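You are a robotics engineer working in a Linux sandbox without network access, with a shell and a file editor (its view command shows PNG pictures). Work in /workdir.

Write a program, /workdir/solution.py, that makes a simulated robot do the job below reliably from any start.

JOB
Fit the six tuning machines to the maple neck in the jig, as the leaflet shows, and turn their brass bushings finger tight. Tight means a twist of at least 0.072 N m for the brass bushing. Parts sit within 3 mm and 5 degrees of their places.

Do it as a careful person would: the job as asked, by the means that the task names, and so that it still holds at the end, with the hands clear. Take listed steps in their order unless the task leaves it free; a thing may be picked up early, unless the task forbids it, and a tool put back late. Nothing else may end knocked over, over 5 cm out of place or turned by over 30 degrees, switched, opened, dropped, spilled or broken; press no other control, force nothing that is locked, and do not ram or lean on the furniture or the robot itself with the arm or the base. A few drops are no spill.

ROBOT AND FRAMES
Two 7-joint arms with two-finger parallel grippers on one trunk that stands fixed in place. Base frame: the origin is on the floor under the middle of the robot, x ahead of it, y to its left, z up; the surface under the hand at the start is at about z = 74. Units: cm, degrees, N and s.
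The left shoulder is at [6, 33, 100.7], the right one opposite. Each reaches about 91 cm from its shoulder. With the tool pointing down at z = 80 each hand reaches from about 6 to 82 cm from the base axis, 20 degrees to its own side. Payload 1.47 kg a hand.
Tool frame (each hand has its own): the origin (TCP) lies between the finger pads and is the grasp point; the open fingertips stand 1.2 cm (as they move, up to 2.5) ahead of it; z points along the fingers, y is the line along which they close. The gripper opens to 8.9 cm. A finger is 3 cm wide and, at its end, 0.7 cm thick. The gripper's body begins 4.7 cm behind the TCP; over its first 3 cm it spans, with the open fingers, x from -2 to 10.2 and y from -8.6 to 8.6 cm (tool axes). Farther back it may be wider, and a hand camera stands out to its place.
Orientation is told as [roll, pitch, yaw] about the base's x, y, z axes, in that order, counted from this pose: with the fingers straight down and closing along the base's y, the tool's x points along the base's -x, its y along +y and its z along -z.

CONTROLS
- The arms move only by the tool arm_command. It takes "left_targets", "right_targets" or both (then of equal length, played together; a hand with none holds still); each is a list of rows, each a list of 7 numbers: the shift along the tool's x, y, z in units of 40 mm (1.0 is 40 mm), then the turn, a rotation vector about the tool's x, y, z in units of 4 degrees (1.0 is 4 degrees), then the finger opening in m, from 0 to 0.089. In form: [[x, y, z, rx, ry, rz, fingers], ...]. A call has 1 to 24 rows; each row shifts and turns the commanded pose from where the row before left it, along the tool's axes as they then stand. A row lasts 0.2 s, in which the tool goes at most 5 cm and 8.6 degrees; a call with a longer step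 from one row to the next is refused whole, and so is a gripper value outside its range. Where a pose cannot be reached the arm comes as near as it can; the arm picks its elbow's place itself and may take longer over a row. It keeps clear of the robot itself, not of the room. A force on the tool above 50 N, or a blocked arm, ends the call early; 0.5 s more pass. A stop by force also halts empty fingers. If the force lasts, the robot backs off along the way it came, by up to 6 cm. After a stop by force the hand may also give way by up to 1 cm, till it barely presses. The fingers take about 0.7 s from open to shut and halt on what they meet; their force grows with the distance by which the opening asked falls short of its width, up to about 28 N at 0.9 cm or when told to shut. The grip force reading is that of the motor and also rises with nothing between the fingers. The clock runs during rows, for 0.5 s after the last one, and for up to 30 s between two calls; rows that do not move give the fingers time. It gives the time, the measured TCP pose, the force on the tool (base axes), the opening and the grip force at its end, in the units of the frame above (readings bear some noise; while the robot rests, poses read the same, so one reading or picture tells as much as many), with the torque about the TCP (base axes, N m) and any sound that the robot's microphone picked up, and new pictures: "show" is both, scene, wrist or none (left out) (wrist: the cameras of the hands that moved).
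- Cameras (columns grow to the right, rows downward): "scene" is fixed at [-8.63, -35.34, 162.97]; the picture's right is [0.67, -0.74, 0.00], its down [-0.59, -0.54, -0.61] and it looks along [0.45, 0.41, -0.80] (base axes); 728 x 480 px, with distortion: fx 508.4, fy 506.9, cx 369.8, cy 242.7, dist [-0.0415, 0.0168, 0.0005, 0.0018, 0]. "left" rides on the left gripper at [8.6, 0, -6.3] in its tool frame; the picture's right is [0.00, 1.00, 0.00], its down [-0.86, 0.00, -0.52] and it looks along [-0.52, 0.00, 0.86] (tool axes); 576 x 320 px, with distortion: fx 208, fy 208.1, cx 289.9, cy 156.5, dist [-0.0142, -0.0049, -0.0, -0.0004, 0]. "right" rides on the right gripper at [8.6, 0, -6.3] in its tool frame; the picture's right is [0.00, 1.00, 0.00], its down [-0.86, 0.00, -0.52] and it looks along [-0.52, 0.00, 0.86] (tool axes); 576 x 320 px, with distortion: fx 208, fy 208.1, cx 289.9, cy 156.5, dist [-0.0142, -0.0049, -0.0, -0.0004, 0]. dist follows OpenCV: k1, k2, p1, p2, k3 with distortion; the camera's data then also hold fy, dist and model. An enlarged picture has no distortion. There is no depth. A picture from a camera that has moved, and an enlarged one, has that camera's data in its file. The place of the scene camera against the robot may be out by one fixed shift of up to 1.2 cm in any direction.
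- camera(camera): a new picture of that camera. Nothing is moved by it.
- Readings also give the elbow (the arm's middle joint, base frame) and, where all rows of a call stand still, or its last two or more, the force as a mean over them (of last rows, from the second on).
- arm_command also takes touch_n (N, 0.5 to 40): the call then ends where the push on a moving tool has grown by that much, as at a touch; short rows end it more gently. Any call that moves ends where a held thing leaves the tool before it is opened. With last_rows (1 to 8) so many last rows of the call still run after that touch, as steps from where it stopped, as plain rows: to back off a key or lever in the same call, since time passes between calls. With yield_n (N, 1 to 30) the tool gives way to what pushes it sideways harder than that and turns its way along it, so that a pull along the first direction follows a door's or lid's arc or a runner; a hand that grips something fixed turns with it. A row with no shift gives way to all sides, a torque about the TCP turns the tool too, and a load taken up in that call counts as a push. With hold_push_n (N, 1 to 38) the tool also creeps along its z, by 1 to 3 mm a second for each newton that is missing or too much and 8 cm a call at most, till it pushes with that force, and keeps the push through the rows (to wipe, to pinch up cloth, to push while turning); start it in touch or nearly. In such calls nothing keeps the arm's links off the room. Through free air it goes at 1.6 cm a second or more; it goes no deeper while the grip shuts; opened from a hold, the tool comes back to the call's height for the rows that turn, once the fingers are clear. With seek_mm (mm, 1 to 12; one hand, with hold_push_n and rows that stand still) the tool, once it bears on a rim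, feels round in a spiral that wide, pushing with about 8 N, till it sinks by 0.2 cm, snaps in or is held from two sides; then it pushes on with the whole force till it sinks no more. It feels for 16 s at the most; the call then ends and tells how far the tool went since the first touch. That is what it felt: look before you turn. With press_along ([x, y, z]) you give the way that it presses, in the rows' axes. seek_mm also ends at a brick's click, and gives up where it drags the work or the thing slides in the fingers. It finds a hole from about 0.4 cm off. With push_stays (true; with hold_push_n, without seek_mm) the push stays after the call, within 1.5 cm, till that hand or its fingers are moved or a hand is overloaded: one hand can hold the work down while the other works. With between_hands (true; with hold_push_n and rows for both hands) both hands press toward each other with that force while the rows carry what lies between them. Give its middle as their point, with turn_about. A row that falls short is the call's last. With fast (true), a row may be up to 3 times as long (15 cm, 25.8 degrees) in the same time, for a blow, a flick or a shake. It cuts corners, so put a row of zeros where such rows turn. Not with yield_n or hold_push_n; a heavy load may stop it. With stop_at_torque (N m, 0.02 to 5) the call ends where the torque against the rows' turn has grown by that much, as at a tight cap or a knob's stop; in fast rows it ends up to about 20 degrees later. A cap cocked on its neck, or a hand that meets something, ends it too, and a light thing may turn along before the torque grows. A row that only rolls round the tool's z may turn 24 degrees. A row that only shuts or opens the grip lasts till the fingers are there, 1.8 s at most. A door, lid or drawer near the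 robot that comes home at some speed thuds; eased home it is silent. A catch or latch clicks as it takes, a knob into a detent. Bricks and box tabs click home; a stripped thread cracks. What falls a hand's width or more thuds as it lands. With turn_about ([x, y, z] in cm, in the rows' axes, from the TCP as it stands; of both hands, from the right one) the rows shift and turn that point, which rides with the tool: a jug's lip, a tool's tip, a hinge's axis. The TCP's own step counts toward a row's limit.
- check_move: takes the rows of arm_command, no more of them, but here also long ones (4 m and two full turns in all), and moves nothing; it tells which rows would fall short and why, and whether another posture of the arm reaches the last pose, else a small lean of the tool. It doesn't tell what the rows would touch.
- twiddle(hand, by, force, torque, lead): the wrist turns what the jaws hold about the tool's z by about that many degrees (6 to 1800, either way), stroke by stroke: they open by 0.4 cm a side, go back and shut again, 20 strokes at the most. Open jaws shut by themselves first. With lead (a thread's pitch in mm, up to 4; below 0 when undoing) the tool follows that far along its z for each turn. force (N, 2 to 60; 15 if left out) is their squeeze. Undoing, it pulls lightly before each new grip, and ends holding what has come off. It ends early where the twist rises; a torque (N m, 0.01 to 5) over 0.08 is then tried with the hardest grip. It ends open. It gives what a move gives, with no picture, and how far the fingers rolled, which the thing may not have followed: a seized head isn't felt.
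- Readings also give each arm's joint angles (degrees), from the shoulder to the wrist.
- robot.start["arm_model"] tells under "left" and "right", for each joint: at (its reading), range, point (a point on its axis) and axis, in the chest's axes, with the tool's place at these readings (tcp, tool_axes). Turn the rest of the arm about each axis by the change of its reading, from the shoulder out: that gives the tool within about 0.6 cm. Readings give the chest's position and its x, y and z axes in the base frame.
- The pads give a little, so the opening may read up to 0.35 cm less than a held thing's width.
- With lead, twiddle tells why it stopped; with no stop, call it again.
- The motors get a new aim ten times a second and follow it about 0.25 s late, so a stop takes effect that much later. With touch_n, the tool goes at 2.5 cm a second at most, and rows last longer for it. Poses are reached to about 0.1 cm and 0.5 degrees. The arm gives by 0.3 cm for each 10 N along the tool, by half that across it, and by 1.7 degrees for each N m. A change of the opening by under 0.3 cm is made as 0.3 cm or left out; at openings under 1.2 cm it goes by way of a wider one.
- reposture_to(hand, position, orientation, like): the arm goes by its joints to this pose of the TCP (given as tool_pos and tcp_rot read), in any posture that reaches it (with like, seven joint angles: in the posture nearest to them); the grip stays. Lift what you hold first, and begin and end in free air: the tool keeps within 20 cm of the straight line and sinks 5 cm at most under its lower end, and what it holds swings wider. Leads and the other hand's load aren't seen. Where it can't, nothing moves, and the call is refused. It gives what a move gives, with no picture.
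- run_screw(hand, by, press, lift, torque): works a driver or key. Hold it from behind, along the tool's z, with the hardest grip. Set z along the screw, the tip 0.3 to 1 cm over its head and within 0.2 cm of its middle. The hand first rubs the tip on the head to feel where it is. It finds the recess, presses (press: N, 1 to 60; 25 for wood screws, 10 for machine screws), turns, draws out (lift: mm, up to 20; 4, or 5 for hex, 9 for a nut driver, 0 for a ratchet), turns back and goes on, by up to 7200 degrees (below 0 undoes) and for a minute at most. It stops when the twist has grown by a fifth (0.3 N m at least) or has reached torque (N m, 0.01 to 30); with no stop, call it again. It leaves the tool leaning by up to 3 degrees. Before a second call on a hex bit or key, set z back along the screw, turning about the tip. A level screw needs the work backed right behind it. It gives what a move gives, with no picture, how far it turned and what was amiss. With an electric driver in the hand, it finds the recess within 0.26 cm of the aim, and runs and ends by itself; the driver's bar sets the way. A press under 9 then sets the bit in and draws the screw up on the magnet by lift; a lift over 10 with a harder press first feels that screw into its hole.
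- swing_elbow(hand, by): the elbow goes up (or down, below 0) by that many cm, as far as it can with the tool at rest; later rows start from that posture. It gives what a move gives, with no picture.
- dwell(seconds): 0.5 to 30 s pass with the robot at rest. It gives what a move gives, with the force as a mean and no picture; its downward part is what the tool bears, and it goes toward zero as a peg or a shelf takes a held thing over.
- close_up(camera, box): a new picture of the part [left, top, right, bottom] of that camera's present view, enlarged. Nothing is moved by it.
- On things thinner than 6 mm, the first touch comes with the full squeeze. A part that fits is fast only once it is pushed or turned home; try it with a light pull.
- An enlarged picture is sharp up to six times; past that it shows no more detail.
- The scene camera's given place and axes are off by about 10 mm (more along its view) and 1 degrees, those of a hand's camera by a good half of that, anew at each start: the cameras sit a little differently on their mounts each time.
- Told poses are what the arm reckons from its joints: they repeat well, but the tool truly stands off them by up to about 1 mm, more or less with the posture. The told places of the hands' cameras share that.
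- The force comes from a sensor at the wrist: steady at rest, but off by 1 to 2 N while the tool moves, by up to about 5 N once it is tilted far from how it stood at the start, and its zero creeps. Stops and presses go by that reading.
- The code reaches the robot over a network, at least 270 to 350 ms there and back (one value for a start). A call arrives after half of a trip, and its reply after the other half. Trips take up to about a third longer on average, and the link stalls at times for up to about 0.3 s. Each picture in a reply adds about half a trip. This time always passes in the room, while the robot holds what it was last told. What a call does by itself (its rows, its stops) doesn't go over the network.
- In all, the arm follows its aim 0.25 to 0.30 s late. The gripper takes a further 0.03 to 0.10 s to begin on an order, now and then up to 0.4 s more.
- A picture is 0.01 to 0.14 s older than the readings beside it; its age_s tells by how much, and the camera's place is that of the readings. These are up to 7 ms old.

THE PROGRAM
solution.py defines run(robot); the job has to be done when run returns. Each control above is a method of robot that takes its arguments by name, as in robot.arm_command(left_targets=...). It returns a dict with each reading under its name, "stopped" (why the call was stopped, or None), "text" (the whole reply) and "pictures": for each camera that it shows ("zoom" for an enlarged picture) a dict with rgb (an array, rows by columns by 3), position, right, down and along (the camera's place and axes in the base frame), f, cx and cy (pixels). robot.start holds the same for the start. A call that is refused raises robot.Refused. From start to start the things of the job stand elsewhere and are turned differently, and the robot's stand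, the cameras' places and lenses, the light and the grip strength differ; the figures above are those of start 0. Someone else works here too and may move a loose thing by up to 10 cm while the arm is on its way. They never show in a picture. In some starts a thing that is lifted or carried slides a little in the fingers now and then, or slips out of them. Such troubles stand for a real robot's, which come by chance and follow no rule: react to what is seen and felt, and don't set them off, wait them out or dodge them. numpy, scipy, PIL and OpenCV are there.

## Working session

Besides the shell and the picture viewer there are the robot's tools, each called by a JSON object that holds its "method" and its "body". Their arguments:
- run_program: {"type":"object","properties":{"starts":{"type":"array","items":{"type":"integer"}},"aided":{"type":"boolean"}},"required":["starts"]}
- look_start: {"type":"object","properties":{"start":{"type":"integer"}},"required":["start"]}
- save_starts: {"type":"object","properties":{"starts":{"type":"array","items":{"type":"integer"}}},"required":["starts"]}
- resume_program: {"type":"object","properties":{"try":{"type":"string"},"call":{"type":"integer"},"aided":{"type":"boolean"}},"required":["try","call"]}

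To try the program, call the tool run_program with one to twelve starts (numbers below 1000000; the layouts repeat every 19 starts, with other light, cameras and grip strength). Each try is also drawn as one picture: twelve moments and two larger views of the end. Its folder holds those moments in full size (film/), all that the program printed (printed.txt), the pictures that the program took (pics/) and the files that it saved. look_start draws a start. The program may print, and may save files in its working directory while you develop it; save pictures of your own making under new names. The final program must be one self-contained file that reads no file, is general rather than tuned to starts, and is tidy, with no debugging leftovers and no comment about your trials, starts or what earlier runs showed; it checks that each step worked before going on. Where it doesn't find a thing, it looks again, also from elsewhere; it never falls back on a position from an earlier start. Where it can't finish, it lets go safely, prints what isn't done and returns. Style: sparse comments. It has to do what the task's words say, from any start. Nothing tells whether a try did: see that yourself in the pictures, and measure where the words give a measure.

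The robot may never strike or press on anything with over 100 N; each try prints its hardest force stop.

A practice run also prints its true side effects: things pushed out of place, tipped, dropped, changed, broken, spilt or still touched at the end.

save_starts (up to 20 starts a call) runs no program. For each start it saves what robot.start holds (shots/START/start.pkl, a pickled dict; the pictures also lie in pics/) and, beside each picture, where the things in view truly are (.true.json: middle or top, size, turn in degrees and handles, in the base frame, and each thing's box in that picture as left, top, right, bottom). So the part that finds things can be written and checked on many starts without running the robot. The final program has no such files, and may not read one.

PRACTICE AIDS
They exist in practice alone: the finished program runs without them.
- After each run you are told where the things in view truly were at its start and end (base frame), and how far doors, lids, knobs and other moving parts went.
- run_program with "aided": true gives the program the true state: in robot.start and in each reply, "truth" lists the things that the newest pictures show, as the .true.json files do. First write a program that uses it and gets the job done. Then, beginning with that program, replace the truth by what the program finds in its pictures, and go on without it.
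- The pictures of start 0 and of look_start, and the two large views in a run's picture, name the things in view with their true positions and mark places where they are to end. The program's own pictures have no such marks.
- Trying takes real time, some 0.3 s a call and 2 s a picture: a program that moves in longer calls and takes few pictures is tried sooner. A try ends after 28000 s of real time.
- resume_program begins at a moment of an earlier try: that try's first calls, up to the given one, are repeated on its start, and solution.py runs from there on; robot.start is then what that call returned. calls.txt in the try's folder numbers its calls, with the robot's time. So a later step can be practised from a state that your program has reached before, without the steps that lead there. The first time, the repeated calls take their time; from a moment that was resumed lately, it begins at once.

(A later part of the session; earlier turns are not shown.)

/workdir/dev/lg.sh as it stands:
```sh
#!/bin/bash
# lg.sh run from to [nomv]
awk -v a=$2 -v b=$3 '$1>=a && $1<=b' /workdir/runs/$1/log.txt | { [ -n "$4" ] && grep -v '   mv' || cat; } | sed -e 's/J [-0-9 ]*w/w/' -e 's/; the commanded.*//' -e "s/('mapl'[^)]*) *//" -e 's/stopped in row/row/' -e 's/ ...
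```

View /workdir/runs/032_start225/film.png

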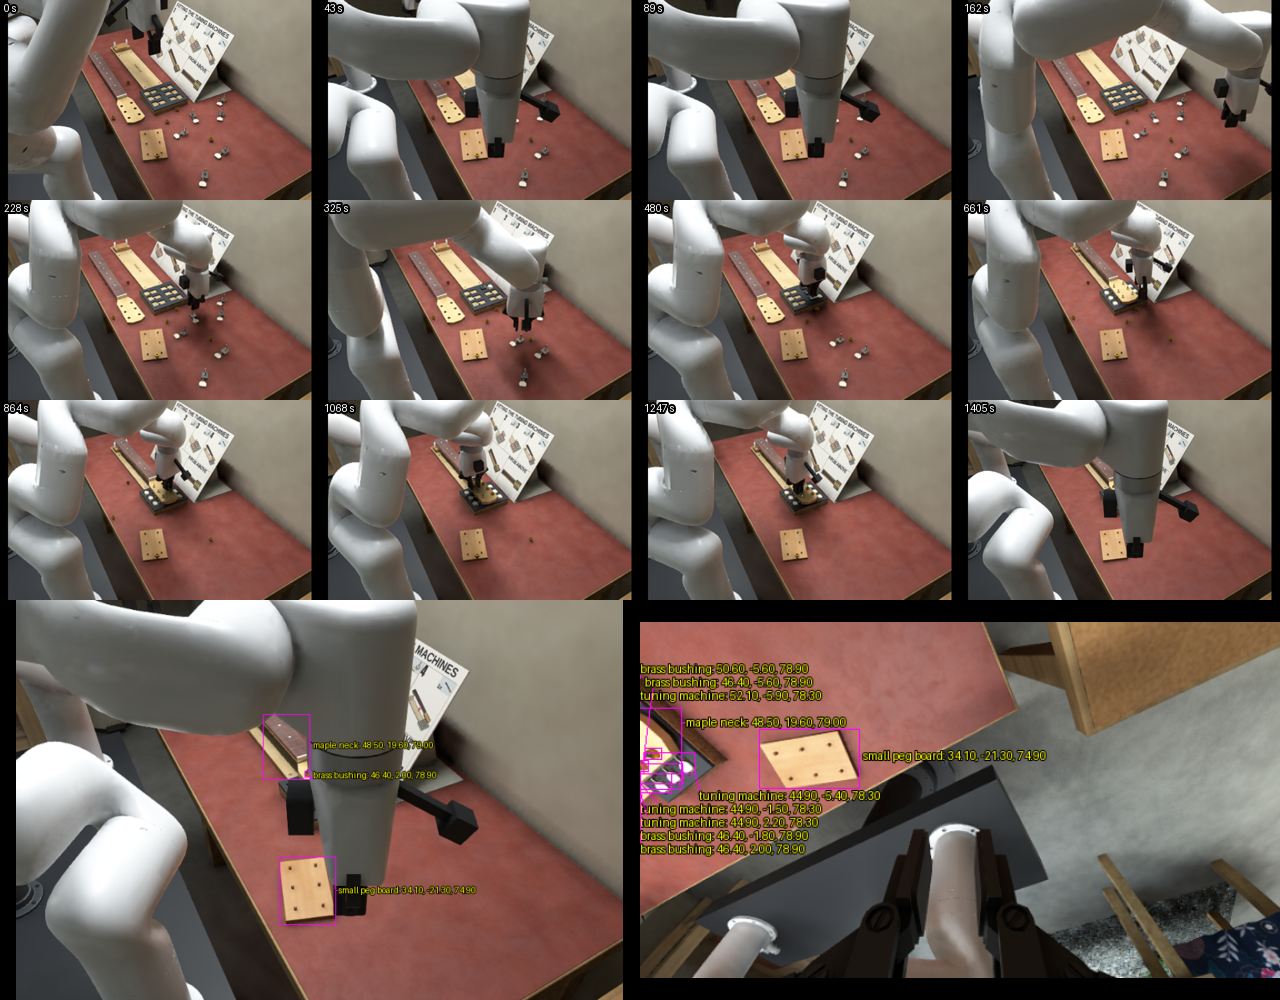

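```bash
cd /workdir && dev/lg.sh 032_start224 560 660 | cut -c1-170 | grep -E "mv l|neck|STEP" | head -60; for r in runs/03[0-2]* runs/028* runs/024*; do echo $r $(grep -A3 "fit sight_neck" $r/log.txt | grep "mv l" | grep "force on the tool" | sed -e 's/.*F \(\[[^]]*\]\).*miss \(\[[^]]*\]\).*/\1 \2/') $(grep "fit sight_neck" $r/log.txt | awk '{for(i=1;i<=NF;i++) if($i ~ /^t[0-9]/) printf "%s ", $i}'); done
```

```text
 563 mv l [34.15 51.98 90.65] [75. 10.1 0. ] u-148 w 2.16 F [0.8, 1.3, 0.0] M [-0.22, 0.11, -0.03] miss [ 0.02 -0.09 -0.1 ] 
 563 pic 92 measure_neck
 563 fit measure_neck [91, 92] 0.98 [34.03 8.38 74.07] y-0.4 t0.0 d [ 0.04 -0.09 -0.03] [0. 0. 0.1]
 566 mv l [34.39 29.09 93.04] [89.9 8.2 0.1] u-95 w 2.16 F [0.8, 1.2, 0.0] M [-0.17, 0.11, -0.02] miss [0.04 0.09 0.02] 
 566 pic 93 pick_neck
 568 mv l [34.15 31.67 86. ] [89.4 0. -0.1] u-88 w 6.36 F [1.0, 0.9, 0.2] M [-0.15, 0.13, 0.0] miss [-0.05 -0.01 0.02] 
 568 pic 94 pick_neck
 568 fit pick_neck [94] 0.89 [33.98 8.38 74.05] y-0.5 t0.0 d [ 0. -0. -0.02] [-0. 0. -0.1]
 570 mv l [34.23 31.68 80. ] [89.4 0.1 0. ] u-88 w 6.36 F [1.3, 1.0, -0.4] M [-0.15, 0.17, 0.0] miss [ 0.03 -0. 0.05] 
 572 mv l [34.21 31.69 76.94] [89.4 0.1 -0.1] u-88 w 6.36 F [1.1, 0.9, 0.0] M [-0.13, 0.15, 0.01] miss [ 0.01 0.01 -0.01] 
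 574 mv l [34.21 31.69 76.97] [89.5 0.1 -0.2] u-88 w 4.75 F [1.3, 1.1, 0.4] M [-0.12, 0.12, 0.01] miss [0. 0. 0.02] 
 576 mv l [34.12 31.71 78.97] [89.5 0.1 -0.1] u-88 w 4.75 F [1.1, 0.7, -5.1] M [-0.13, 0.15, 0.01] miss [-0.09 0.02 0.01] 
 579 mv l [48.58 26.31 87.51] [90. 0. 0.1] u-81 w 4.75 F [1.2, 1.0, -4.6] M [-0.17, 0.17, 0.07] miss [ 0.05 -0.06 -0.08] 
 582 pic 95 lay_neck
 582 pic 96 sight_neck
 582 pic 97 sight_neck
 582 fit sight_neck [96, 97] 0.20 [48.54 2.49 85.52] y-0.0 t1.8 d [-0.01 -0.44 0.24] [-1.8 0.3 0. ]
 582 fit sight_neck [96, 97] 0.42 [49.08 2.74 83.49] y1.0 t2.0 d [ 0.12 -0.37 -0.29] [1.9 0.1 1. ]
 582 PRINT the neck cannot be made out over the jig; trying again
 585 mv l [48.61 26.37 90.5 ] [90.1 0. 0.1] u-81 w 4.75 F [1.1, 1.3, -5.2] M [-0.2, 0.15, 0.0] miss [ 0.03 0.06 -0.01] 
 599 mv l [34.18 31.66 80.08] [89.5 0.2 -0.1] u-88 w 4.75 F [1.3, 0.9, -4.0] M [-0.29, 0.16, 0.03] miss [-0.01 -0.03 0.09] 
 603 mv l [34.24 31.72 77.55] [89.5 0. -0.1] u-88 w 4.75 F [0.8, 1.2, -2.5] M [-0.1, 0.08, 0.01] miss [0.05 0.03 1.16] ["row 16 (left hand): the force on the tool changed
 604 mv l [34.25 31.72 77.55] [89.5 0. -0.1] u-88 w 6.4 F [0.8, 0.9, 0.2] M [-0.15, 0.11, -0.01] miss [0.01 0. 0. ] 
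 606 mv l [34.18 31.73 81.59] [89.5 0. -0.2] u-88 w 6.4 F [0.7, 0.9, -0.1] M [-0.14, 0.1, -0.01] miss [-0.06 0.01 0.04] 
 606 STEP lay_neck () call 317 real 531
 610 mv l [ 27.93 44.99 103. ] [-151.2 0.3 0. ] u0 w 6.4 F [0.6, 0.8, 0.0] M [-0.15, 0.09, -0.03] miss [-0.07 -0.01 0. ] 
 628 mv l [33.77 7.91 91.35] [74.7 10.1 -0.1] u-78 w 6.4 F [0.7, 0.6, 0.4] M [-0.1, 0.07, -0.02] miss [-0.04 -0.11 0.11] 
 628 pic 99 measure_neck
 633 mv l [34.15 51.9 91.23] [74.9 10.1 -0.1] u-148 w 6.4 F [0.5, 0.8, 0.0] M [-0.12, 0.07, -0.01] miss [-0.08 -0.11 -0.09] 
 633 pic 100 measure_neck
 633 fit measure_neck [99, 100] 0.39 [33.95 8.25 74.54] y-0.4 t0.2 d [-0.13 -0.16 -0.05] [0. 0. 0.2]
 633 fit measure_neck [99, 100] 0.96 [34.03 8.46 74.02] y-0.5 t0.3 d [ 0.1 0.22 -0.65] [-0.3 -0.3 -0.1]
 636 mv l [34.32 29.03 92.81] [90.2 8. 0.2] u-95 w 6.4 F [0.8, 1.6, 0.4] M [-0.23, 0.1, -0.02] miss [-0.05 -0.05 -0.07] 
 636 pic 101 pick_neck
 638 mv l [34.18 31.77 85.87] [89.8 0.4 0. ] u-88 w 6.4 F [0.6, 1.1, 0.4] M [-0.18, 0.07, 0.0] miss [-0.04 0. 0.04] 
 638 pic 102 pick_neck
 638 fit pick_neck [102] 0.94 [34.03 8.46 74.01] y-0.5 t0.3 d [-0.01 0. -0. ] [ 0. -0. 0.]
 641 mv l [34.2 31.85 79.85] [89.4 0.2 -0.2] u-89 w 6.4 F [1.0, 1.0, 0.2] M [-0.16, 0.14, -0.01] miss [-0.01 0.08 0.02] 
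 643 mv l [34.24 31.83 76.81] [89.4 0.2 -0.2] u-89 w 6.4 F [0.5, 1.1, 0.4] M [-0.17, 0.08, -0.01] miss [ 0.03 0.06 -0.02] 
 645 mv l [34.21 31.82 76.83] [89.4 0.2 -0.2] u-89 w 4.75 F [0.8, 1.0, 0.2] M [-0.14, -0.03, 0.08] miss [-0.02 0.02 0.01] 
 646 mv l [34.22 31.79 78.81] [89.4 0.2 -0.1] u-89 w 4.75 F [0.6, 0.9, -4.9] M [-0.14, 0.1, 0.0] miss [ 0. -0.02 -0.02] 
 649 mv l [48.52 26.4 87.56] [89.9 0.1 0.1] u-81 w 4.75 F [0.6, 0.8, -4.8] M [-0.15, 0.07, -0.01] miss [-0.01 -0.01 -0.01] 
 654 pic 103 lay_neck
 654 pic 104 sight_neck
 654 pic 105 sight_neck
 654 fit sight_neck [104, 105] 0.78 [48.56 3.15 84.62] y0.0 t0.4 d [0.03 0.08 0.13] [ 0.5 -0. 0. ]
 656 mv l [48.51 26.32 85.09] [89.5 0.6 -0.4] u-82 w 4.75 F [1.0, 1.0, -4.8] M [-0.16, 0.12, 0.0] miss [ 0.01 -0.01 0.05] 
 656 pic 106 sight_neck
 656 pic 107 sight_neck
 656 fit sight_neck [106, 107] 0.81 [48.34 3.02 82.17] y-0.4 t0.3 d [-0.04 -0.04 -0.06] [ 0.3 0.2 -0.1]
 660 mv l [48.5 26.39 83.48] [90. 0.6 -0.2] u-82 w 4.75 F [0.7, 1.0, -4.8] M [-0.16, 0.1, 0.0] miss [-0.04 0.02 -0.01] 
 660 pic 108 sight_neck
 660 pic 109 sight_neck
 660 fit sight_neck [108, 109] 0.91 [48.57 3.06 80.6 ] y0.1 t0.3 d [ 0.03 -0.03 0.05] [ 0. -0. 0.1]
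runs/030_start214 [0.0, -0.1, -3.5] [-0.01 0. 0.45] t0.6 t0.1 t0.1
runs/030_start234 [0.6, 0.8, -3.2] [ 0.07 -0.06 0.35] t1.0 t8.5 t0.9 t0.3
runs/031_start211 [-0.3, 0.2, -2.8] [-0. -0.02 0.46] t0.5 t0.4 t0.2
runs/031_start218 [-0.7, 0.3, -2.4] [ 0.04 -0.04 0.46] t0.7 t0.3 t0.4
runs/032_start213 [0.5, 0.1, -2.4] [-0.01 -0.02 0.47] t2.3 t5.0 t3.7 t1.8
runs/032_start220 [-0.8, 0.2, -3.2] [0.03 0.02 0.56] t1.6 t0.5 t0.3
runs/032_start221 [0.1, 0.0, -4.0] [0.01 0. 0.46] t0.4 t0.5 t0.2
runs/032_start222 [0.4, 0.4, -2.6] [ 0.03 -0. 1. ] [0.1, 0.5, -2.6] [ 0.08 -0.06 0.51] t1.2 t7.9 t1.1 t0.5 t0.2 t0.2 t0.2
runs/032_start223 [-0.5, -0.2, -3.6] [-0.03 0.01 0.41] t0.6 t0.3 t0.1
runs/032_start224 [0.2, 1.3, -2.6] [ 0.05 -0.02 0.5 ] t1.8 t2.0 t0.4 t0.3 t0.3
runs/032_start225 [-0.5, 0.3, -2.0] [0.04 0.02 0.46] t0.2 t0.1 t0.3
runs/032_start236 [0.0, 0.1, -2.9] [0.05 0.04 0.53] t1.3 t0.6 t0.3
runs/028_start197 [0.1, 0.2, -3.3] [-0.01 -0.08 0.42] t0.8 t6.7 t0.7 t0.2
runs/028_start208 [0.1, -0.1, -3.6] [ 0.02 -0.05 0.48] t2.1 t4.3 t0.3 t0.1
runs/024_start190 [-0.5, 0.2, -3.3] [-0.02 -0.03 0.41] t0.1 t0.2 t0.2
runs/024_start191 t0.7 t0.3 t0.2
```

```bash
cd /workdir && dev/lg.sh 032_start225 385 450 | cut -c1-170 | grep -v "^ *[0-9]* pic" | head -60
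```

```text
 386 mv r [ 70.03 -15.02 81.52] [102.8 -25. 0.1] u-70 w 1.8 F [0.7, -0.2, -0.9] M [0.08, 0.1, 0.05] miss [-0.02 -0.03 -0.01] 
 386 fit pick [49] 0.91 [ 69.86 -14.26 74.06] y118.1 t0.0 d [-0.04 0.04 0. ] [-0. -0. 0.3]
 388 mv r [ 69.98 -14.94 80.92] [102.8 -25. 0. ] u-70 w 1.8 F [0.7, -0.1, -0.4] M [0.04, 0.08, 0.04] miss [-0.04 0.01 0.09] 
 390 mv r [ 70. -14.93 78.52] [103.3 -25. 0. ] u-68 w 1.8 F [0.6, 0.2, -0.5] M [0.02, 0.08, 0.05] miss [-0.02 0.02 -0.01] 
 391 mv r [ 70.02 -14.95 78.56] [103.3 -25. 0. ] u-68 w 0.55 F [0.6, 0.2, -0.4] M [0.01, 0.1, 0.06] miss [ 0.01 -0.01 0.03] 
 393 mv r [ 70.03 -14.92 82.83] [103.3 -24.9 -0. ] u-71 w 0.55 F [0.5, -0.1, -1.1] M [0.06, 0.07, 0.04] miss [0.02 0.02 0.09] 
 398 mv r [ 40.61 -14.53 85.82] [-152.9 -24.8 0.3] u-1 w 0.55 F [0.7, -1.1, 0.6] M [0.21, 0.0, -0.09] miss [-0.02 0.11 -0.14] 
 402 mv r [50.89 -1.23 85.93] [-105.3 -25. -0.1] u28 w 0.55 F [0.5, -1.2, 0.6] M [0.23, 0.04, -0.08] miss [ 0.04 -0.03 -0.03] 
 402 fit gauge [50] 0.86 [50.74 -2.01 81.42] y-90.6 t0.5 d [-0.07 0.06 0.06] [-0. 0.6 0.2]
 404 mv r [50.83 -1.07 85.64] [-104.7 -25.5 -0.2] u29 w 0.55 F [0.1, -1.1, 0.5] M [0.21, -0.03, -0.05] miss [ 0.01 -0.01 0.06] 
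 406 mv r [50.84 -1.05 82.04] [-104.7 -25.6 -0.2] u28 w 0.55 F [0.5, -1.2, 0.4] M [0.22, 0.04, -0.08] miss [ 0.02 0.01 -0.04] 
 406 fit gauge [51] 0.94 [50.67 -1.76 77.58] y-90.0 t0.5 d [ 0.04 -0.02 -0.07] [ 0. 0.5 -0.1]
 406 fit sight_jig [51] 0.72 [48.53 -1.86 74.06] y-0.3 t0.0 d [-0.03 0.02 0. ] [-0. -0. -0.1]
 408 mv r [50.81 -1.11 81.84] [-104.9 -26.1 0.2] u27 w 0.55 F [0.7, -1.1, 0.0] M [0.18, 0.06, -0.08] miss [ 0.02 -0.02 0.01] 
 410 mv r [50.87 -1.07 80.93] [-104.9 -26.1 0.3] u27 w 0.55 F [-1.4, -2.6, 6.5] M [0.2, 0.05, -0.07] miss [0.08 0.02 0.35] 
 412 mv r [50.87 -1.07 80.93] [-104.9 -26.1 0.2] u27 w 1.8 F [0.2, -1.4, 0.5] M [0.22, -0.01, -0.05] miss [0.04 0.01 0.17] 
 413 mv r [50.76 -1.09 84.14] [-104.9 -26. 0.2] u28 w 1.8 F [0.0, -1.5, 0.4] M [0.24, -0.04, -0.04] miss [-0.09 -0.02 -0.2 ] 
 413 fit sight_jig [52] 0.71 [48.58 -1.88 74.06] y-0.2 t0.0 d [0.02 0. 0. ] [-0. -0. -0.1]
 413 fit seated [52] 0.94 [50.76 -1.76 76.43] y-91.2 t2.6 d [0.05 0.15 0. ] [-2.3 -1.2 -1. ]
 413 PRINT the tuning machine is not down in its pocket; trying again
 415 mv r [50.82 -1.15 84.1 ] [-105.1 -26.1 0.2] u28 w 2.27 F [0.0, -1.2, 0.6] M [0.21, -0.03, -0.04] miss [ 0.01 -0.07 -0.14] 
 416 mv r [50.81 -1.14 85.42] [-105.1 -26.1 0.2] u28 w 2.27 F [0.4, -0.7, 0.6] M [0.14, 0.01, -0.06] miss [-0.01 0.01 -0.08] 
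 416 STEP fit_tuner (1,) call 163 real 421
 420 mv r [50.79 -2.29 87.36] [-16.2 0.1 0. ] u129 w 2.27 F [0.0, -0.1, 0.1] M [0.04, -0.02, 0.0] miss [-0.02 0.01 0.02] 
 423 mv r [51.58 -0.84 87.35] [-96.2 0.1 -0.1] u49 w 2.27 F [0.3, -0.2, -0.2] M [0.03, 0.02, -0.02] miss [0.01 0.06 0.01] 
 423 identify tuning machine [53, 54] 0.91 [50.73 -1.84 76.47] y-90.4 t0.5 foot 76.46
 426 mv r [50.75 -1.92 84.09] [-90.4 -0.1 -0.2] u55 w 1.8 F [0.2, -0.2, -0.3] M [0.03, 0.01, 0.0] miss [ 0.03 -0.07 -0.02] 
 426 fit pick [55] 0.96 [50.75 -1.91 76.48] y-90.0 t0.0 d [ 0.03 -0.05 0. ] [ 0. -0. 0.4]
 427 mv r [50.75 -1.94 83.42] [-89.9 -0.1 -0.2] u55 w 1.8 F [0.4, -0.3, 0.0] M [0.04, 0.04, 0.0] miss [ 0. -0.03 0.01] 
 429 mv r [50.77 -1.91 81.12] [-89.9 0.1 0.4] u55 w 1.8 F [0.4, -0.6, -0.2] M [0.08, 0.04, -0.01] miss [ 0.02 -0. 0.01] 
 430 mv r [50.71 -1.92 81.1 ] [-89.9 0.1 0.3] u55 w 0.55 F [-1.4, 0.0, -0.1] M [0.02, 0.08, 0.0] miss [-0.05 -0.01 -0.02] 
 432 mv r [50.76 -1.89 85.3 ] [-89.9 0.1 0.4] u55 w 0.55 F [0.4, -0.7, -1.0] M [0.08, 0.04, 0.0] miss [ 0.03 0.02 -0.01] 
 433 mv r [50.64 -1.88 86.11] [-89.9 0.1 0.4] u55 w 0.55 F [0.2, -0.4, -0.6] M [0.05, 0.02, 0.0] miss [-0.02 0.02 0.03] 
 433 fit gauge [56] 1.00 [50.72 -1.82 81.51] y-89.8 t0.4 d [ 0.04 0.05 -0. ] [-0.2 0.3 -0.1]
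 434 mv r [50.63 -1.97 85.67] [-90.4 -0.1 -0.3] u55 w 0.55 F [0.6, -0.1, -0.6] M [0.01, 0.08, -0.01] miss [ 0.01 -0.05 -0.01] 
 437 mv r [50.65 -1.92 82.15] [-90.4 -0.3 0. ] u54 w 0.55 F [0.6, -0.1, -0.4] M [0.02, 0.07, 0.0] miss [ 0.03 -0. -0.03] 
 437 fit gauge [57] 1.00 [50.69 -1.89 77.55] y-90.6 t0.2 d [ 0. 0. -0.] [-0.2 0.3 0.3]
 437 fit sight_jig [57] 0.99 [48.58 -1.86 74.06] y-0.1 t0.0 d [ 0.01 0.02 -0. ] [ 0. 0. -0.]
 438 mv r [50.67 -1.84 81.97] [-89.9 -0.3 -0. ] u55 w 0.55 F [0.6, -0.3, -0.6] M [0.05, 0.09, -0.01] miss [ 0.03 0.05 -0.01] 
 441 mv r [50.72 -1.86 81.08] [-89.9 -0.7 -0.1] u54 w 0.55 F [-2.2, -2.4, 5.7] M [0.03, 0.08, 0.0] miss [0.08 0.03 0.35] 
 442 mv r [50.71 -1.87 81.08] [-89.9 -0.8 -0.2] u54 w 1.8 F [0.2, -0.7, -0.2] M [0.11, 0.02, 0.0] miss [0.03 0. 0.18] 
 444 mv r [50.69 -1.87 84.29] [-89.9 -0.7 -0.1] u55 w 1.8 F [0.3, -0.1, -0.3] M [0.03, 0.02, -0.01] miss [-0.01 0. -0.2 ] 
 444 fit sight_jig [58] 1.00 [48.57 -1.91 74.06] y-0.1 t0.0 d [ 0.01 -0.03 -0. ] [ 0. 0. -0.]
 444 fit seated [58] 0.99 [50.75 -1.89 76.45] y-90.1 t0.9 d [0.07 0.01 0. ] [ 0.6 -0.6 -0. ]
 444 STEP fit_tuner (2,) call 183 real 441
 447 mv r [ 61.86 -20.95 84.78] [-38.2 0. 0.1] u130 w 1.8 F [0.4, -0.2, 0.6] M [0.04, 0.04, 0.0] miss [ 0.05 0.03 -0.16] 
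```

```bash
cd /workdir && ls && wc -l src/*.py && diff -r src bak/src_run032 && echo same && cat dev/build.sh
```

```text
__pycache__
bak
dev
pics
runs
shots
solution.py
src
start0
  105 src/a_base.py
   71 src/b_shapes.py
  296 src/c_view.py
   31 src/d_jig.py
  142 src/e_room.py
  320 src/f_arm.py
   39 src/g_neck.py
  242 src/g_parts.py
  189 src/j_scout.py
  218 src/k_handle.py
  332 src/l_job.py
 1985 total
same
#!/bin/bash
# usage: build.sh [extra dev files appended]
cd /workdir; cat src/*.py > dev/sol.py; cat dev/sol.py "$@" > solution.py
```

```bash
cd /workdir && cat src/l_job.py
```

```text
# ---------------------------------------------------------------- the job

# Heights over the neck's underside: of the posts' ends, and of a bushing where its thread takes.
POST_END, THREAD_START = FLOOR + POST_TOP - BED, 1.15
TWIST = 0.105  # N m: the 0.072 asked for, with a margin for the sensor
SEARCH_RADII = (0, 0.12, 0.22)


def hole_marks(eye):
    """The rim of a hole with a post in it, in the frame of the neck with its origin under that hole."""
    rim = marks_on(ring(0.524, HEAD_TOP, 30), DARK_INSIDE, 0.06)
    return rim[~covered(rim[:, :3], prism(ring(0.3, 0), HEAD_TOP, POST_END), eye, 0.05)]


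def post_marks(eye):
    """The two edges of the chamfer at a post's end, in the same frame."""
    lower = marks_on(ring(0.3, POST_END - 0.2, 24), ANY_EDGE, 0.06)
    return np.vstack([marks_on(ring(0.205, POST_END), ANY_EDGE, 0.05), lower[lower[:, :2] @ unit(eye[:2]) > -0.12]])


class Job(Handler):
    def __init__(self, robot):
        super().__init__(robot)
        self.tight = set()

    def fitted(self, kind, place):
        return next((part for part in self.room.fitted(kind) if part.place == place), None)

    def sight_jig(self, arm, view, slack=0.1):
        things = [part for part in self.room.parts + [self.room.neck] if part is not arm.held]
        near = [solid for part in things if norm(part.anchor - spot(arm.jig)) < 30 for solid in part.solids]
        if arm.held:
            near += solids_of(arm.held.kind.shape, arm.pose @ arm.grip)
        screens = [Solid(solid.corners, 0.12) for solid in near]
        jig, share = fit([view], jig_marks, arm.jig, [slack, slack, 0.003, 0.01, 0.01, 0.3], [0.2, 0.12, 0.08],
                         screens=screens)
        return jig if share > 0.5 else arm.jig

    # ---- tuning machines

    def fit_tuner(self, place):
        arm = self.fetch(Tuner, self.room.jig @ SEATS[place][None])
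        part, seat = arm.held, arm.jig @ SEATS[place]
        arm.travel(shift(0, 0, 5) @ seat @ inv(arm.grip))
        self.gauge(arm, arm.snap(carry(arm.pose @ arm.grip, Tuner.middle), 10))
        arm.move(shift(0, 0, 4.6) @ seat @ inv(arm.grip))
        if arm.feel(shift(0, 0, 1.1) @ seat @ inv(arm.grip), 6, 0.5):
            self.missed = Tuner, spot(seat)
            raise Trouble("the tuning machine met something over its pocket")
        for radius in SEARCH_RADII:
            view = arm.snap(carry(seat, (0, 0.5, 1)), 13)
            self.gauge(arm, view)
            seat = self.sight_jig(arm, view) @ SEATS[place]
            if self.insert(arm, seat, PLATE_TOP - FLOOR, 8, radius):
                break
            arm.rise(0.6)
        else:
            raise Trouble("the tuning machine does not go into its pocket")
        arm.release(Tuner.opening)
        arm.rise(3.5)
        if not self.seated(arm, arm.snap(part.middle, 13), place):
            part.failures = -2
            raise Trouble("the tuning machine is not down in its pocket")
        part.put(self.room.jig @ SEATS[place])
        part.place = place

    def seated(self, arm, view, place):
        seat = self.sight_jig(arm, view) @ SEATS[place]
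        pose, share = best_fit([view], Tuner.marks, nearby(seat, view), [0.2, 0.2, 0.004, 2, 2, 4],
                               [0.25, 0.15, 0.1, 0.06], Tuner.middle)
        corners = np.array([[0, 0, 1.2], [0, 0, POST_TOP], Tuner.anchor])
        return share > 0.5 and norm(carry(pose, corners) - carry(seat, corners), axis=1).max() < 0.28

    def check_tuners(self):
        arm = self.use(self.right)
        arm.opening = 8.0
        view = arm.look(carry(arm.jig, (0, 0, PLATE_TOP)), 18, 90, 0, 20)
        for place in range(len(POSTS)):
            part = self.fitted(Tuner, place)
            if not (self.seated(arm, view, place) or self.seated(arm, arm.look(part.middle, 17, 0, 0, 13), place)):
                part.place, part.failures = None, -2
                raise Trouble("a tuning machine has come out of its pocket")

    # ---- the neck

    def measure_neck(self, arm):
        """Look at both ends of the neck, which after a slip may lie askew on something."""
        room, neck = self.room, self.room.neck
        views = [arm.look(carry(neck.pose, (0, y, 2)), 23, 75, 10, 30) for y in (1, 45)]
        pose, share = fit(views, Neck.marks, neck.pose, [1, 1, 0.02, 0.02, 0.05, 3], [0.8, 0.5, 0.3, 0.15, 0.1],
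                          Neck.middle, screens=room.furniture())
        if share > 0.85 and pose[2, 3] < room.jig[2, 3] + 0.5:
            neck.home = pose
        else:
            starts = [pose] + [neck.pose @ shift(step) for step in grid((0, -1.5, 1.5), (0, -1.5, 1.5), (0, 2))]
            pose, share = best_fit(views, Neck.marks, starts, [1.5, 1.5, 2, 4, 6, 4],
                                   [1.5, 1.0, 0.7, 0.5, 0.3, 0.15, 0.1], Neck.middle, axes=neck.pose)
        if share < 0.65:
            self.locate_neck()
            raise Trouble("the neck has moved")
        neck.put(pose)

    def pick_neck(self):
        room, arm = self.room, self.use(self.left)
        self.measure_neck(arm)
        neck, pose, goal = room.neck, room.neck.pose, arm.jig @ shift(0, 0, BED)
        self.take_in(arm.look(neck.middle, 25, 90, 8, 30))
        holds = [tool_pose((0, BALANCE + y, z), 90) for z, y in sorted(
            grid((2.9, 3.3, 3.6), (0, -1, 1, -2, 2)), key=lambda o: 3 * o[0] + abs(o[1]))]
        hold = next((hold for hold in holds if arm.fits([pose @ hold], Neck.opening, room.solids(neck))
                     and arm.reaches(goal @ hold)), None)
        if hold is None:
            part = min(room.parts, key=lambda part: norm(part.middle - neck.middle))
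            self.confirm(part)
            self.rearrange(part)
            raise Trouble(f"a {part.kind.name} was in the way of the fingers")
        arm.opening = Neck.opening
        arm.travel(shift(0, 0, 9) @ pose @ hold)
        pose, share = fit([arm.snap()], Neck.marks, pose, [0.3, 0.02, 0.02, 0.02, 0.02, 0.5], [0.5, 0.3, 0.15],
                          Neck.middle, axes=pose)
        if share < 0.6:
            raise Trouble("the neck has moved")
        neck.put(pose)
        arm.move(shift(0, 0, 3) @ pose @ hold)
        if arm.feel(pose @ hold, 8, 0.5):
            raise Trouble("the fingers met something beside the neck")
        arm.grasp(neck, pose @ hold)
        arm.rise(2)

    def sight_neck(self, watcher):
        """The held neck's pose, from the holder's view of its board and the watcher's view of its head."""
        arm, neck = self.left, self.room.neck
        neck.put(arm.pose @ arm.grip)
        head = watcher.snap(carry(self.room.jig, (0, 0, 7)), 24)
        head.told = arm.jig @ inv(self.sight_jig(watcher, head)) @ head.told
        views = [head, arm.snap(carry(neck.pose, (0, BALANCE, BOARD_TOP)), 14)]
        for reaches in ([0.5, 0.3, 0.15, 0.1], [1.5, 1.0, 0.7, 0.5, 0.3, 0.15, 0.1]):
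            pose, share = fit(views, Neck.marks, neck.pose, [0.3, 0.5, 0.5, 2, 0.5, 1], reaches, Neck.middle)
            if share > 0.6:
                arm.grip = inv(arm.pose) @ pose
                return
        raise Trouble("the neck cannot be made out over the jig")

    def lay_neck(self):
        arm, watcher, room = self.left, self.right, self.room
        if carry(inv(room.jig) @ room.neck.pose, NECK[0])[:, 2].min() > 1:
            self.pick_neck()
            self.set_down(arm)
        self.check_tuners()
        self.pick_neck()
        neck, bed = room.neck, arm.jig @ shift(0, 0, BED)
        arm.travel(shift(0, 0, 7) @ bed @ inv(arm.grip))
        neck.put(arm.pose @ arm.grip)
        watcher.opening = 8.0
        watcher.look(carry(room.jig, (0, 1, 7)), 20, 90, 12, 24)
        self.sight_neck(watcher)
        arm.move(shift(0, 0, 4.6) @ bed @ inv(arm.grip))
        self.sight_neck(watcher)
        if arm.feel(shift(0, 0, 3.0) @ bed @ inv(arm.grip), 8, 0.25):
            raise Trouble("the neck met something on its way down")
        self.sight_neck(watcher)
        arm.move(shift(0, 0, 3.0) @ bed @ inv(arm.grip))
        arm.feel(shift(0, 0, -0.5) @ bed @ inv(arm.grip), 9, 0.2)
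        if (inv(bed) @ arm.pose @ arm.grip @ shift(Neck.middle))[2, 3] > BOARD_TOP + 0.45:
            arm.rise(3)
            raise Trouble("the neck does not go down over the posts")
        arm.release(Neck.opening + 0.6)
        arm.rise(8)
        view = watcher.snap(carry(room.jig, (0, 0, 5)), 24)
        bed = self.sight_jig(watcher, view) @ shift(0, 0, BED)
        posts = [Solid(carry(part.pose, CHROME[1]), 0.05) for part in room.fitted(Tuner)]
        pose, share = fit([view], Neck.marks, bed, [0.3, 0.3, 0.5, 1, 1, 1], [0.4, 0.25, 0.15, 0.1], screens=posts)
        if share < 0.5 or norm(spot(inv(bed) @ pose)) > 0.3:
            neck.put(pose)
            raise Trouble("the neck does not lie in the jig")
        neck.put(room.jig @ inv(bed @ shift(0, 0, -BED)) @ pose)
        neck.place = 0

    # ---- bushings

    def fit_bushing(self, place):
        self.tighten(self.fitted(Bushing, place) or self.start_bushing(place))
        self.tight.add(place)

    def start_bushing(self, place):
        """Slide a bushing over a post, down to the thread."""
        hole, spins = shift(*POSTS[place], BED), np.array([yawed(angle) for angle in range(0, 360, 15)])
        arm = self.fetch(Bushing, self.room.jig @ hole @ shift(0, 0, THREAD_START + 0.4) @ spins)
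        part, post = arm.held, arm.jig @ hole
        poses = post @ shift(0, 0, THREAD_START + 0.4) @ spins @ inv(arm.grip)
        rooms = arm.leeway(poses, Bushing.opening, self.room.solids(part))
        spin = spins[np.argmax([min(room, 0.4) - abs(arm.wrist(T) - arm.wrist(arm.aim)) / 1000
                                for room, T in zip(rooms, poses)])]

        for radius in SEARCH_RADII:
            arm.travel(post @ shift(0, 0, POST_END + 1.6) @ spin @ inv(arm.grip))
            view = arm.snap(carry(post, (0, 0, POST_END)), 8)
            self.gauge(arm, view)
            post = self.sight_post(arm, view, post)
            if self.insert(arm, post @ shift(0, 0, THREAD_START) @ spin, POST_END - THREAD_START, 4, radius):
                break
            arm.rise(1.6)
        else:
            raise Trouble("the bushing does not go over the post")
        arm.release(Bushing.opening)
        part.put(post @ shift(0, 0, THREAD_START) @ spin)
        part.place = place
        arm.rise(3)
        return part

    def sight_post(self, arm, view, post):
        screens = solids_of(BRASS, arm.pose @ arm.grip, 0.05)
        slack = [0.2, 0.2, 0.003, 0.01, 0.01, 0.1]
        hole, share = fit([view], hole_marks, post, slack, [0.2, 0.12, 0.07], screens=screens)
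        starts = [shift(x, y) @ (hole if share > 0.5 else post) for x, y in grid(*[(0, -0.1, 0.1)] * 2)]
        end, share = best_fit([view], post_marks, starts, slack, [0.07, 0.05, 0.04], screens=screens)
        return end if share > 0.6 else starts[0]

    def sight_bushing(self, arm, part):
        """Look at a bushing on its post; returns how far its flange is above the neck, if it is there."""
        view = arm.snap(part.middle, 8)
        head = arm.jig[2, 3] + BED + HEAD_TOP
        post = solids_of(CHROME[1:2], shift(part.pose[0, 3], part.pose[1, 3], arm.jig[2, 3] + FLOOR))[0]

        def marks(eye):
            rows = Bushing.marks(eye)
            return rows[(rows[:, 2] > 0.83) & ~post.hides(carry(part.pose, rows[:, :3]), spot(view.camera), 0.03)]

        starts = [raised(part.pose, head + gap - FLANGE_FOOT) @ yawed(spin)
                  for gap, spin in grid((0, 0.3, 0.6, 1.0), Bushing.spins)]
        pose, share = best_fit([view], marks, starts, [0.02, 0.02, 0.5, 0.5, 0.5, 15], [0.25, 0.15, 0.1, 0.06],
                               Bushing.middle)
        if share < 0.6:
            return None
        part.put(pose)
        return pose[2, 3] + FLANGE_FOOT - head

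    def sweep(self, arm, axis):
        """The longest run of tool yaws, from high to low, through which the hand can roll about a post."""
        yaws = bearing(axis - arm.shoulder) + 180 + np.arange(135, -136, -15)
        free = arm.leeway([held_at(axis, yaw) for yaw in yaws], Bushing.opening, self.room.furniture()) > 0.3
        labels, _ = ndimage.label(free)
        return yaws[free & (labels == np.bincount(labels, free).argmax())]

    def tighten(self, part):
        """Run a bushing down by its hexagon, stroke by stroke, and twist it tight."""
        arms = [arm for arm in self.arms if len(self.sweep(arm, part.middle)) > 9]
        if not arms:
            raise Stuck("no hand can turn a bushing there")
        arm = min(arms, key=lambda arm: norm(spot(arm.pose) - part.middle))
        yaws, (x, y, _) = self.sweep(arm, part.middle), spot(part.pose)
        head = arm.jig[2, 3] + BED + HEAD_TOP

        def yaw():
            return yaws.mean() + wrap(tool_angles(arm.aim)[0] - yaws.mean())

        arm.opening = Bushing.opening
        for side in (np.clip(yaw(), yaws[-1], yaws[0]), yaws[1], yaws[-2]):
            self.use(arm).travel(held_at((x, y, head + 3.2), side))
            gap = self.sight_bushing(arm, part)
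            if gap is not None:
                break
        else:
            self.forget(part)
            raise Trouble("the bushing is not on its post")
        head, corner = arm.touch(held_at((x, y, head), side), 0.5), bearing(part.pose[:3, 0])
        arm.rise(0.5)

        def regrip(start):
            T = held_at((x, y, head + gap + FLANGE_TOP - FLANGE_FOOT + 0.06), start)
            if arm.roll(Bushing.opening, yaw() - start, then=[T]):
                raise Trouble("the open fingers met something beside the bushing")

        for _ in range(4500 // int(np.ptp(yaws) - 60)):
            start = yaws[0] - (yaws[0] - corner) % 60
            regrip(start)
            stopped = arm.roll(0.6, start - yaws[-1] - 25, stop_at_torque=0.07)
            gap, width = max(gap - PITCH * (start - yaw()) / 360, 0), arm.read("grip_width")
            if not FLATS - 0.15 < width < FLATS + 0.25:
                gap += 0.08 * np.sign(width - FLATS)
            elif stopped and gap < 0.3:
                regrip(yaw() + 60 * (yaw() < yaws[-1] + 80))
                if arm.twist(TWIST):
                    break
            corner = yaw()
        else:
            raise Trouble("the bushing does not come tight")
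        arm.opening = Bushing.opening
        part.put(shift(x, y, head - FLANGE_FOOT) @ yawed(yaw()))
        arm.rise(3)
        gap = self.sight_bushing(arm, part)
        if gap is None or gap > 0.25:
            raise Trouble("the bushing is not down on the neck")

    def to_do(self):
        """The steps that are left, in the leaflet's order: (name, method, arguments)."""
        places = range(len(POSTS))
        steps = [] if self.ready else [("finding the things", self.get_bearings)]
        steps += [(f"tuning machine {k + 1}", self.fit_tuner, k) for k in places if not self.fitted(Tuner, k)]
        steps += [] if self.ready and self.room.neck.place is not None else [("the neck", self.lay_neck)]
        return steps + [(f"bushing {k + 1}", self.fit_bushing, k) for k in places if k not in self.tight]

    def attempt(self, step, *arguments):
        try:
            self.find_missed()
            step(*arguments)
        except (Trouble, self.robot.Refused) as trouble:
            print(f"{trouble}; trying again")
            for arm in self.arms:
                for remedy in (self.recover, self.recover, self.recover, self.unload):
                    with contextlib.suppress(Trouble, self.robot.Refused):
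                        remedy(arm)
                    if not arm.held:
                        break
                else:
                    raise Stuck(f"there is no safe place for the {arm.held.kind.name}")


def run(robot):
    job, tries = Job(robot), collections.Counter()
    try:
        while job.to_do():
            name, *step = job.to_do()[0]
            tries[name] += 1
            if tries[name] > 10:
                raise Stuck(f"{name} failed again and again")
            job.attempt(*step)
    except Stuck as reason:
        print(f"{reason}; not done: {', '.join(step[0] for step in job.to_do())}")
    for arm in job.arms:
        with contextlib.suppress(Trouble, robot.Refused):
            arm.park()
```

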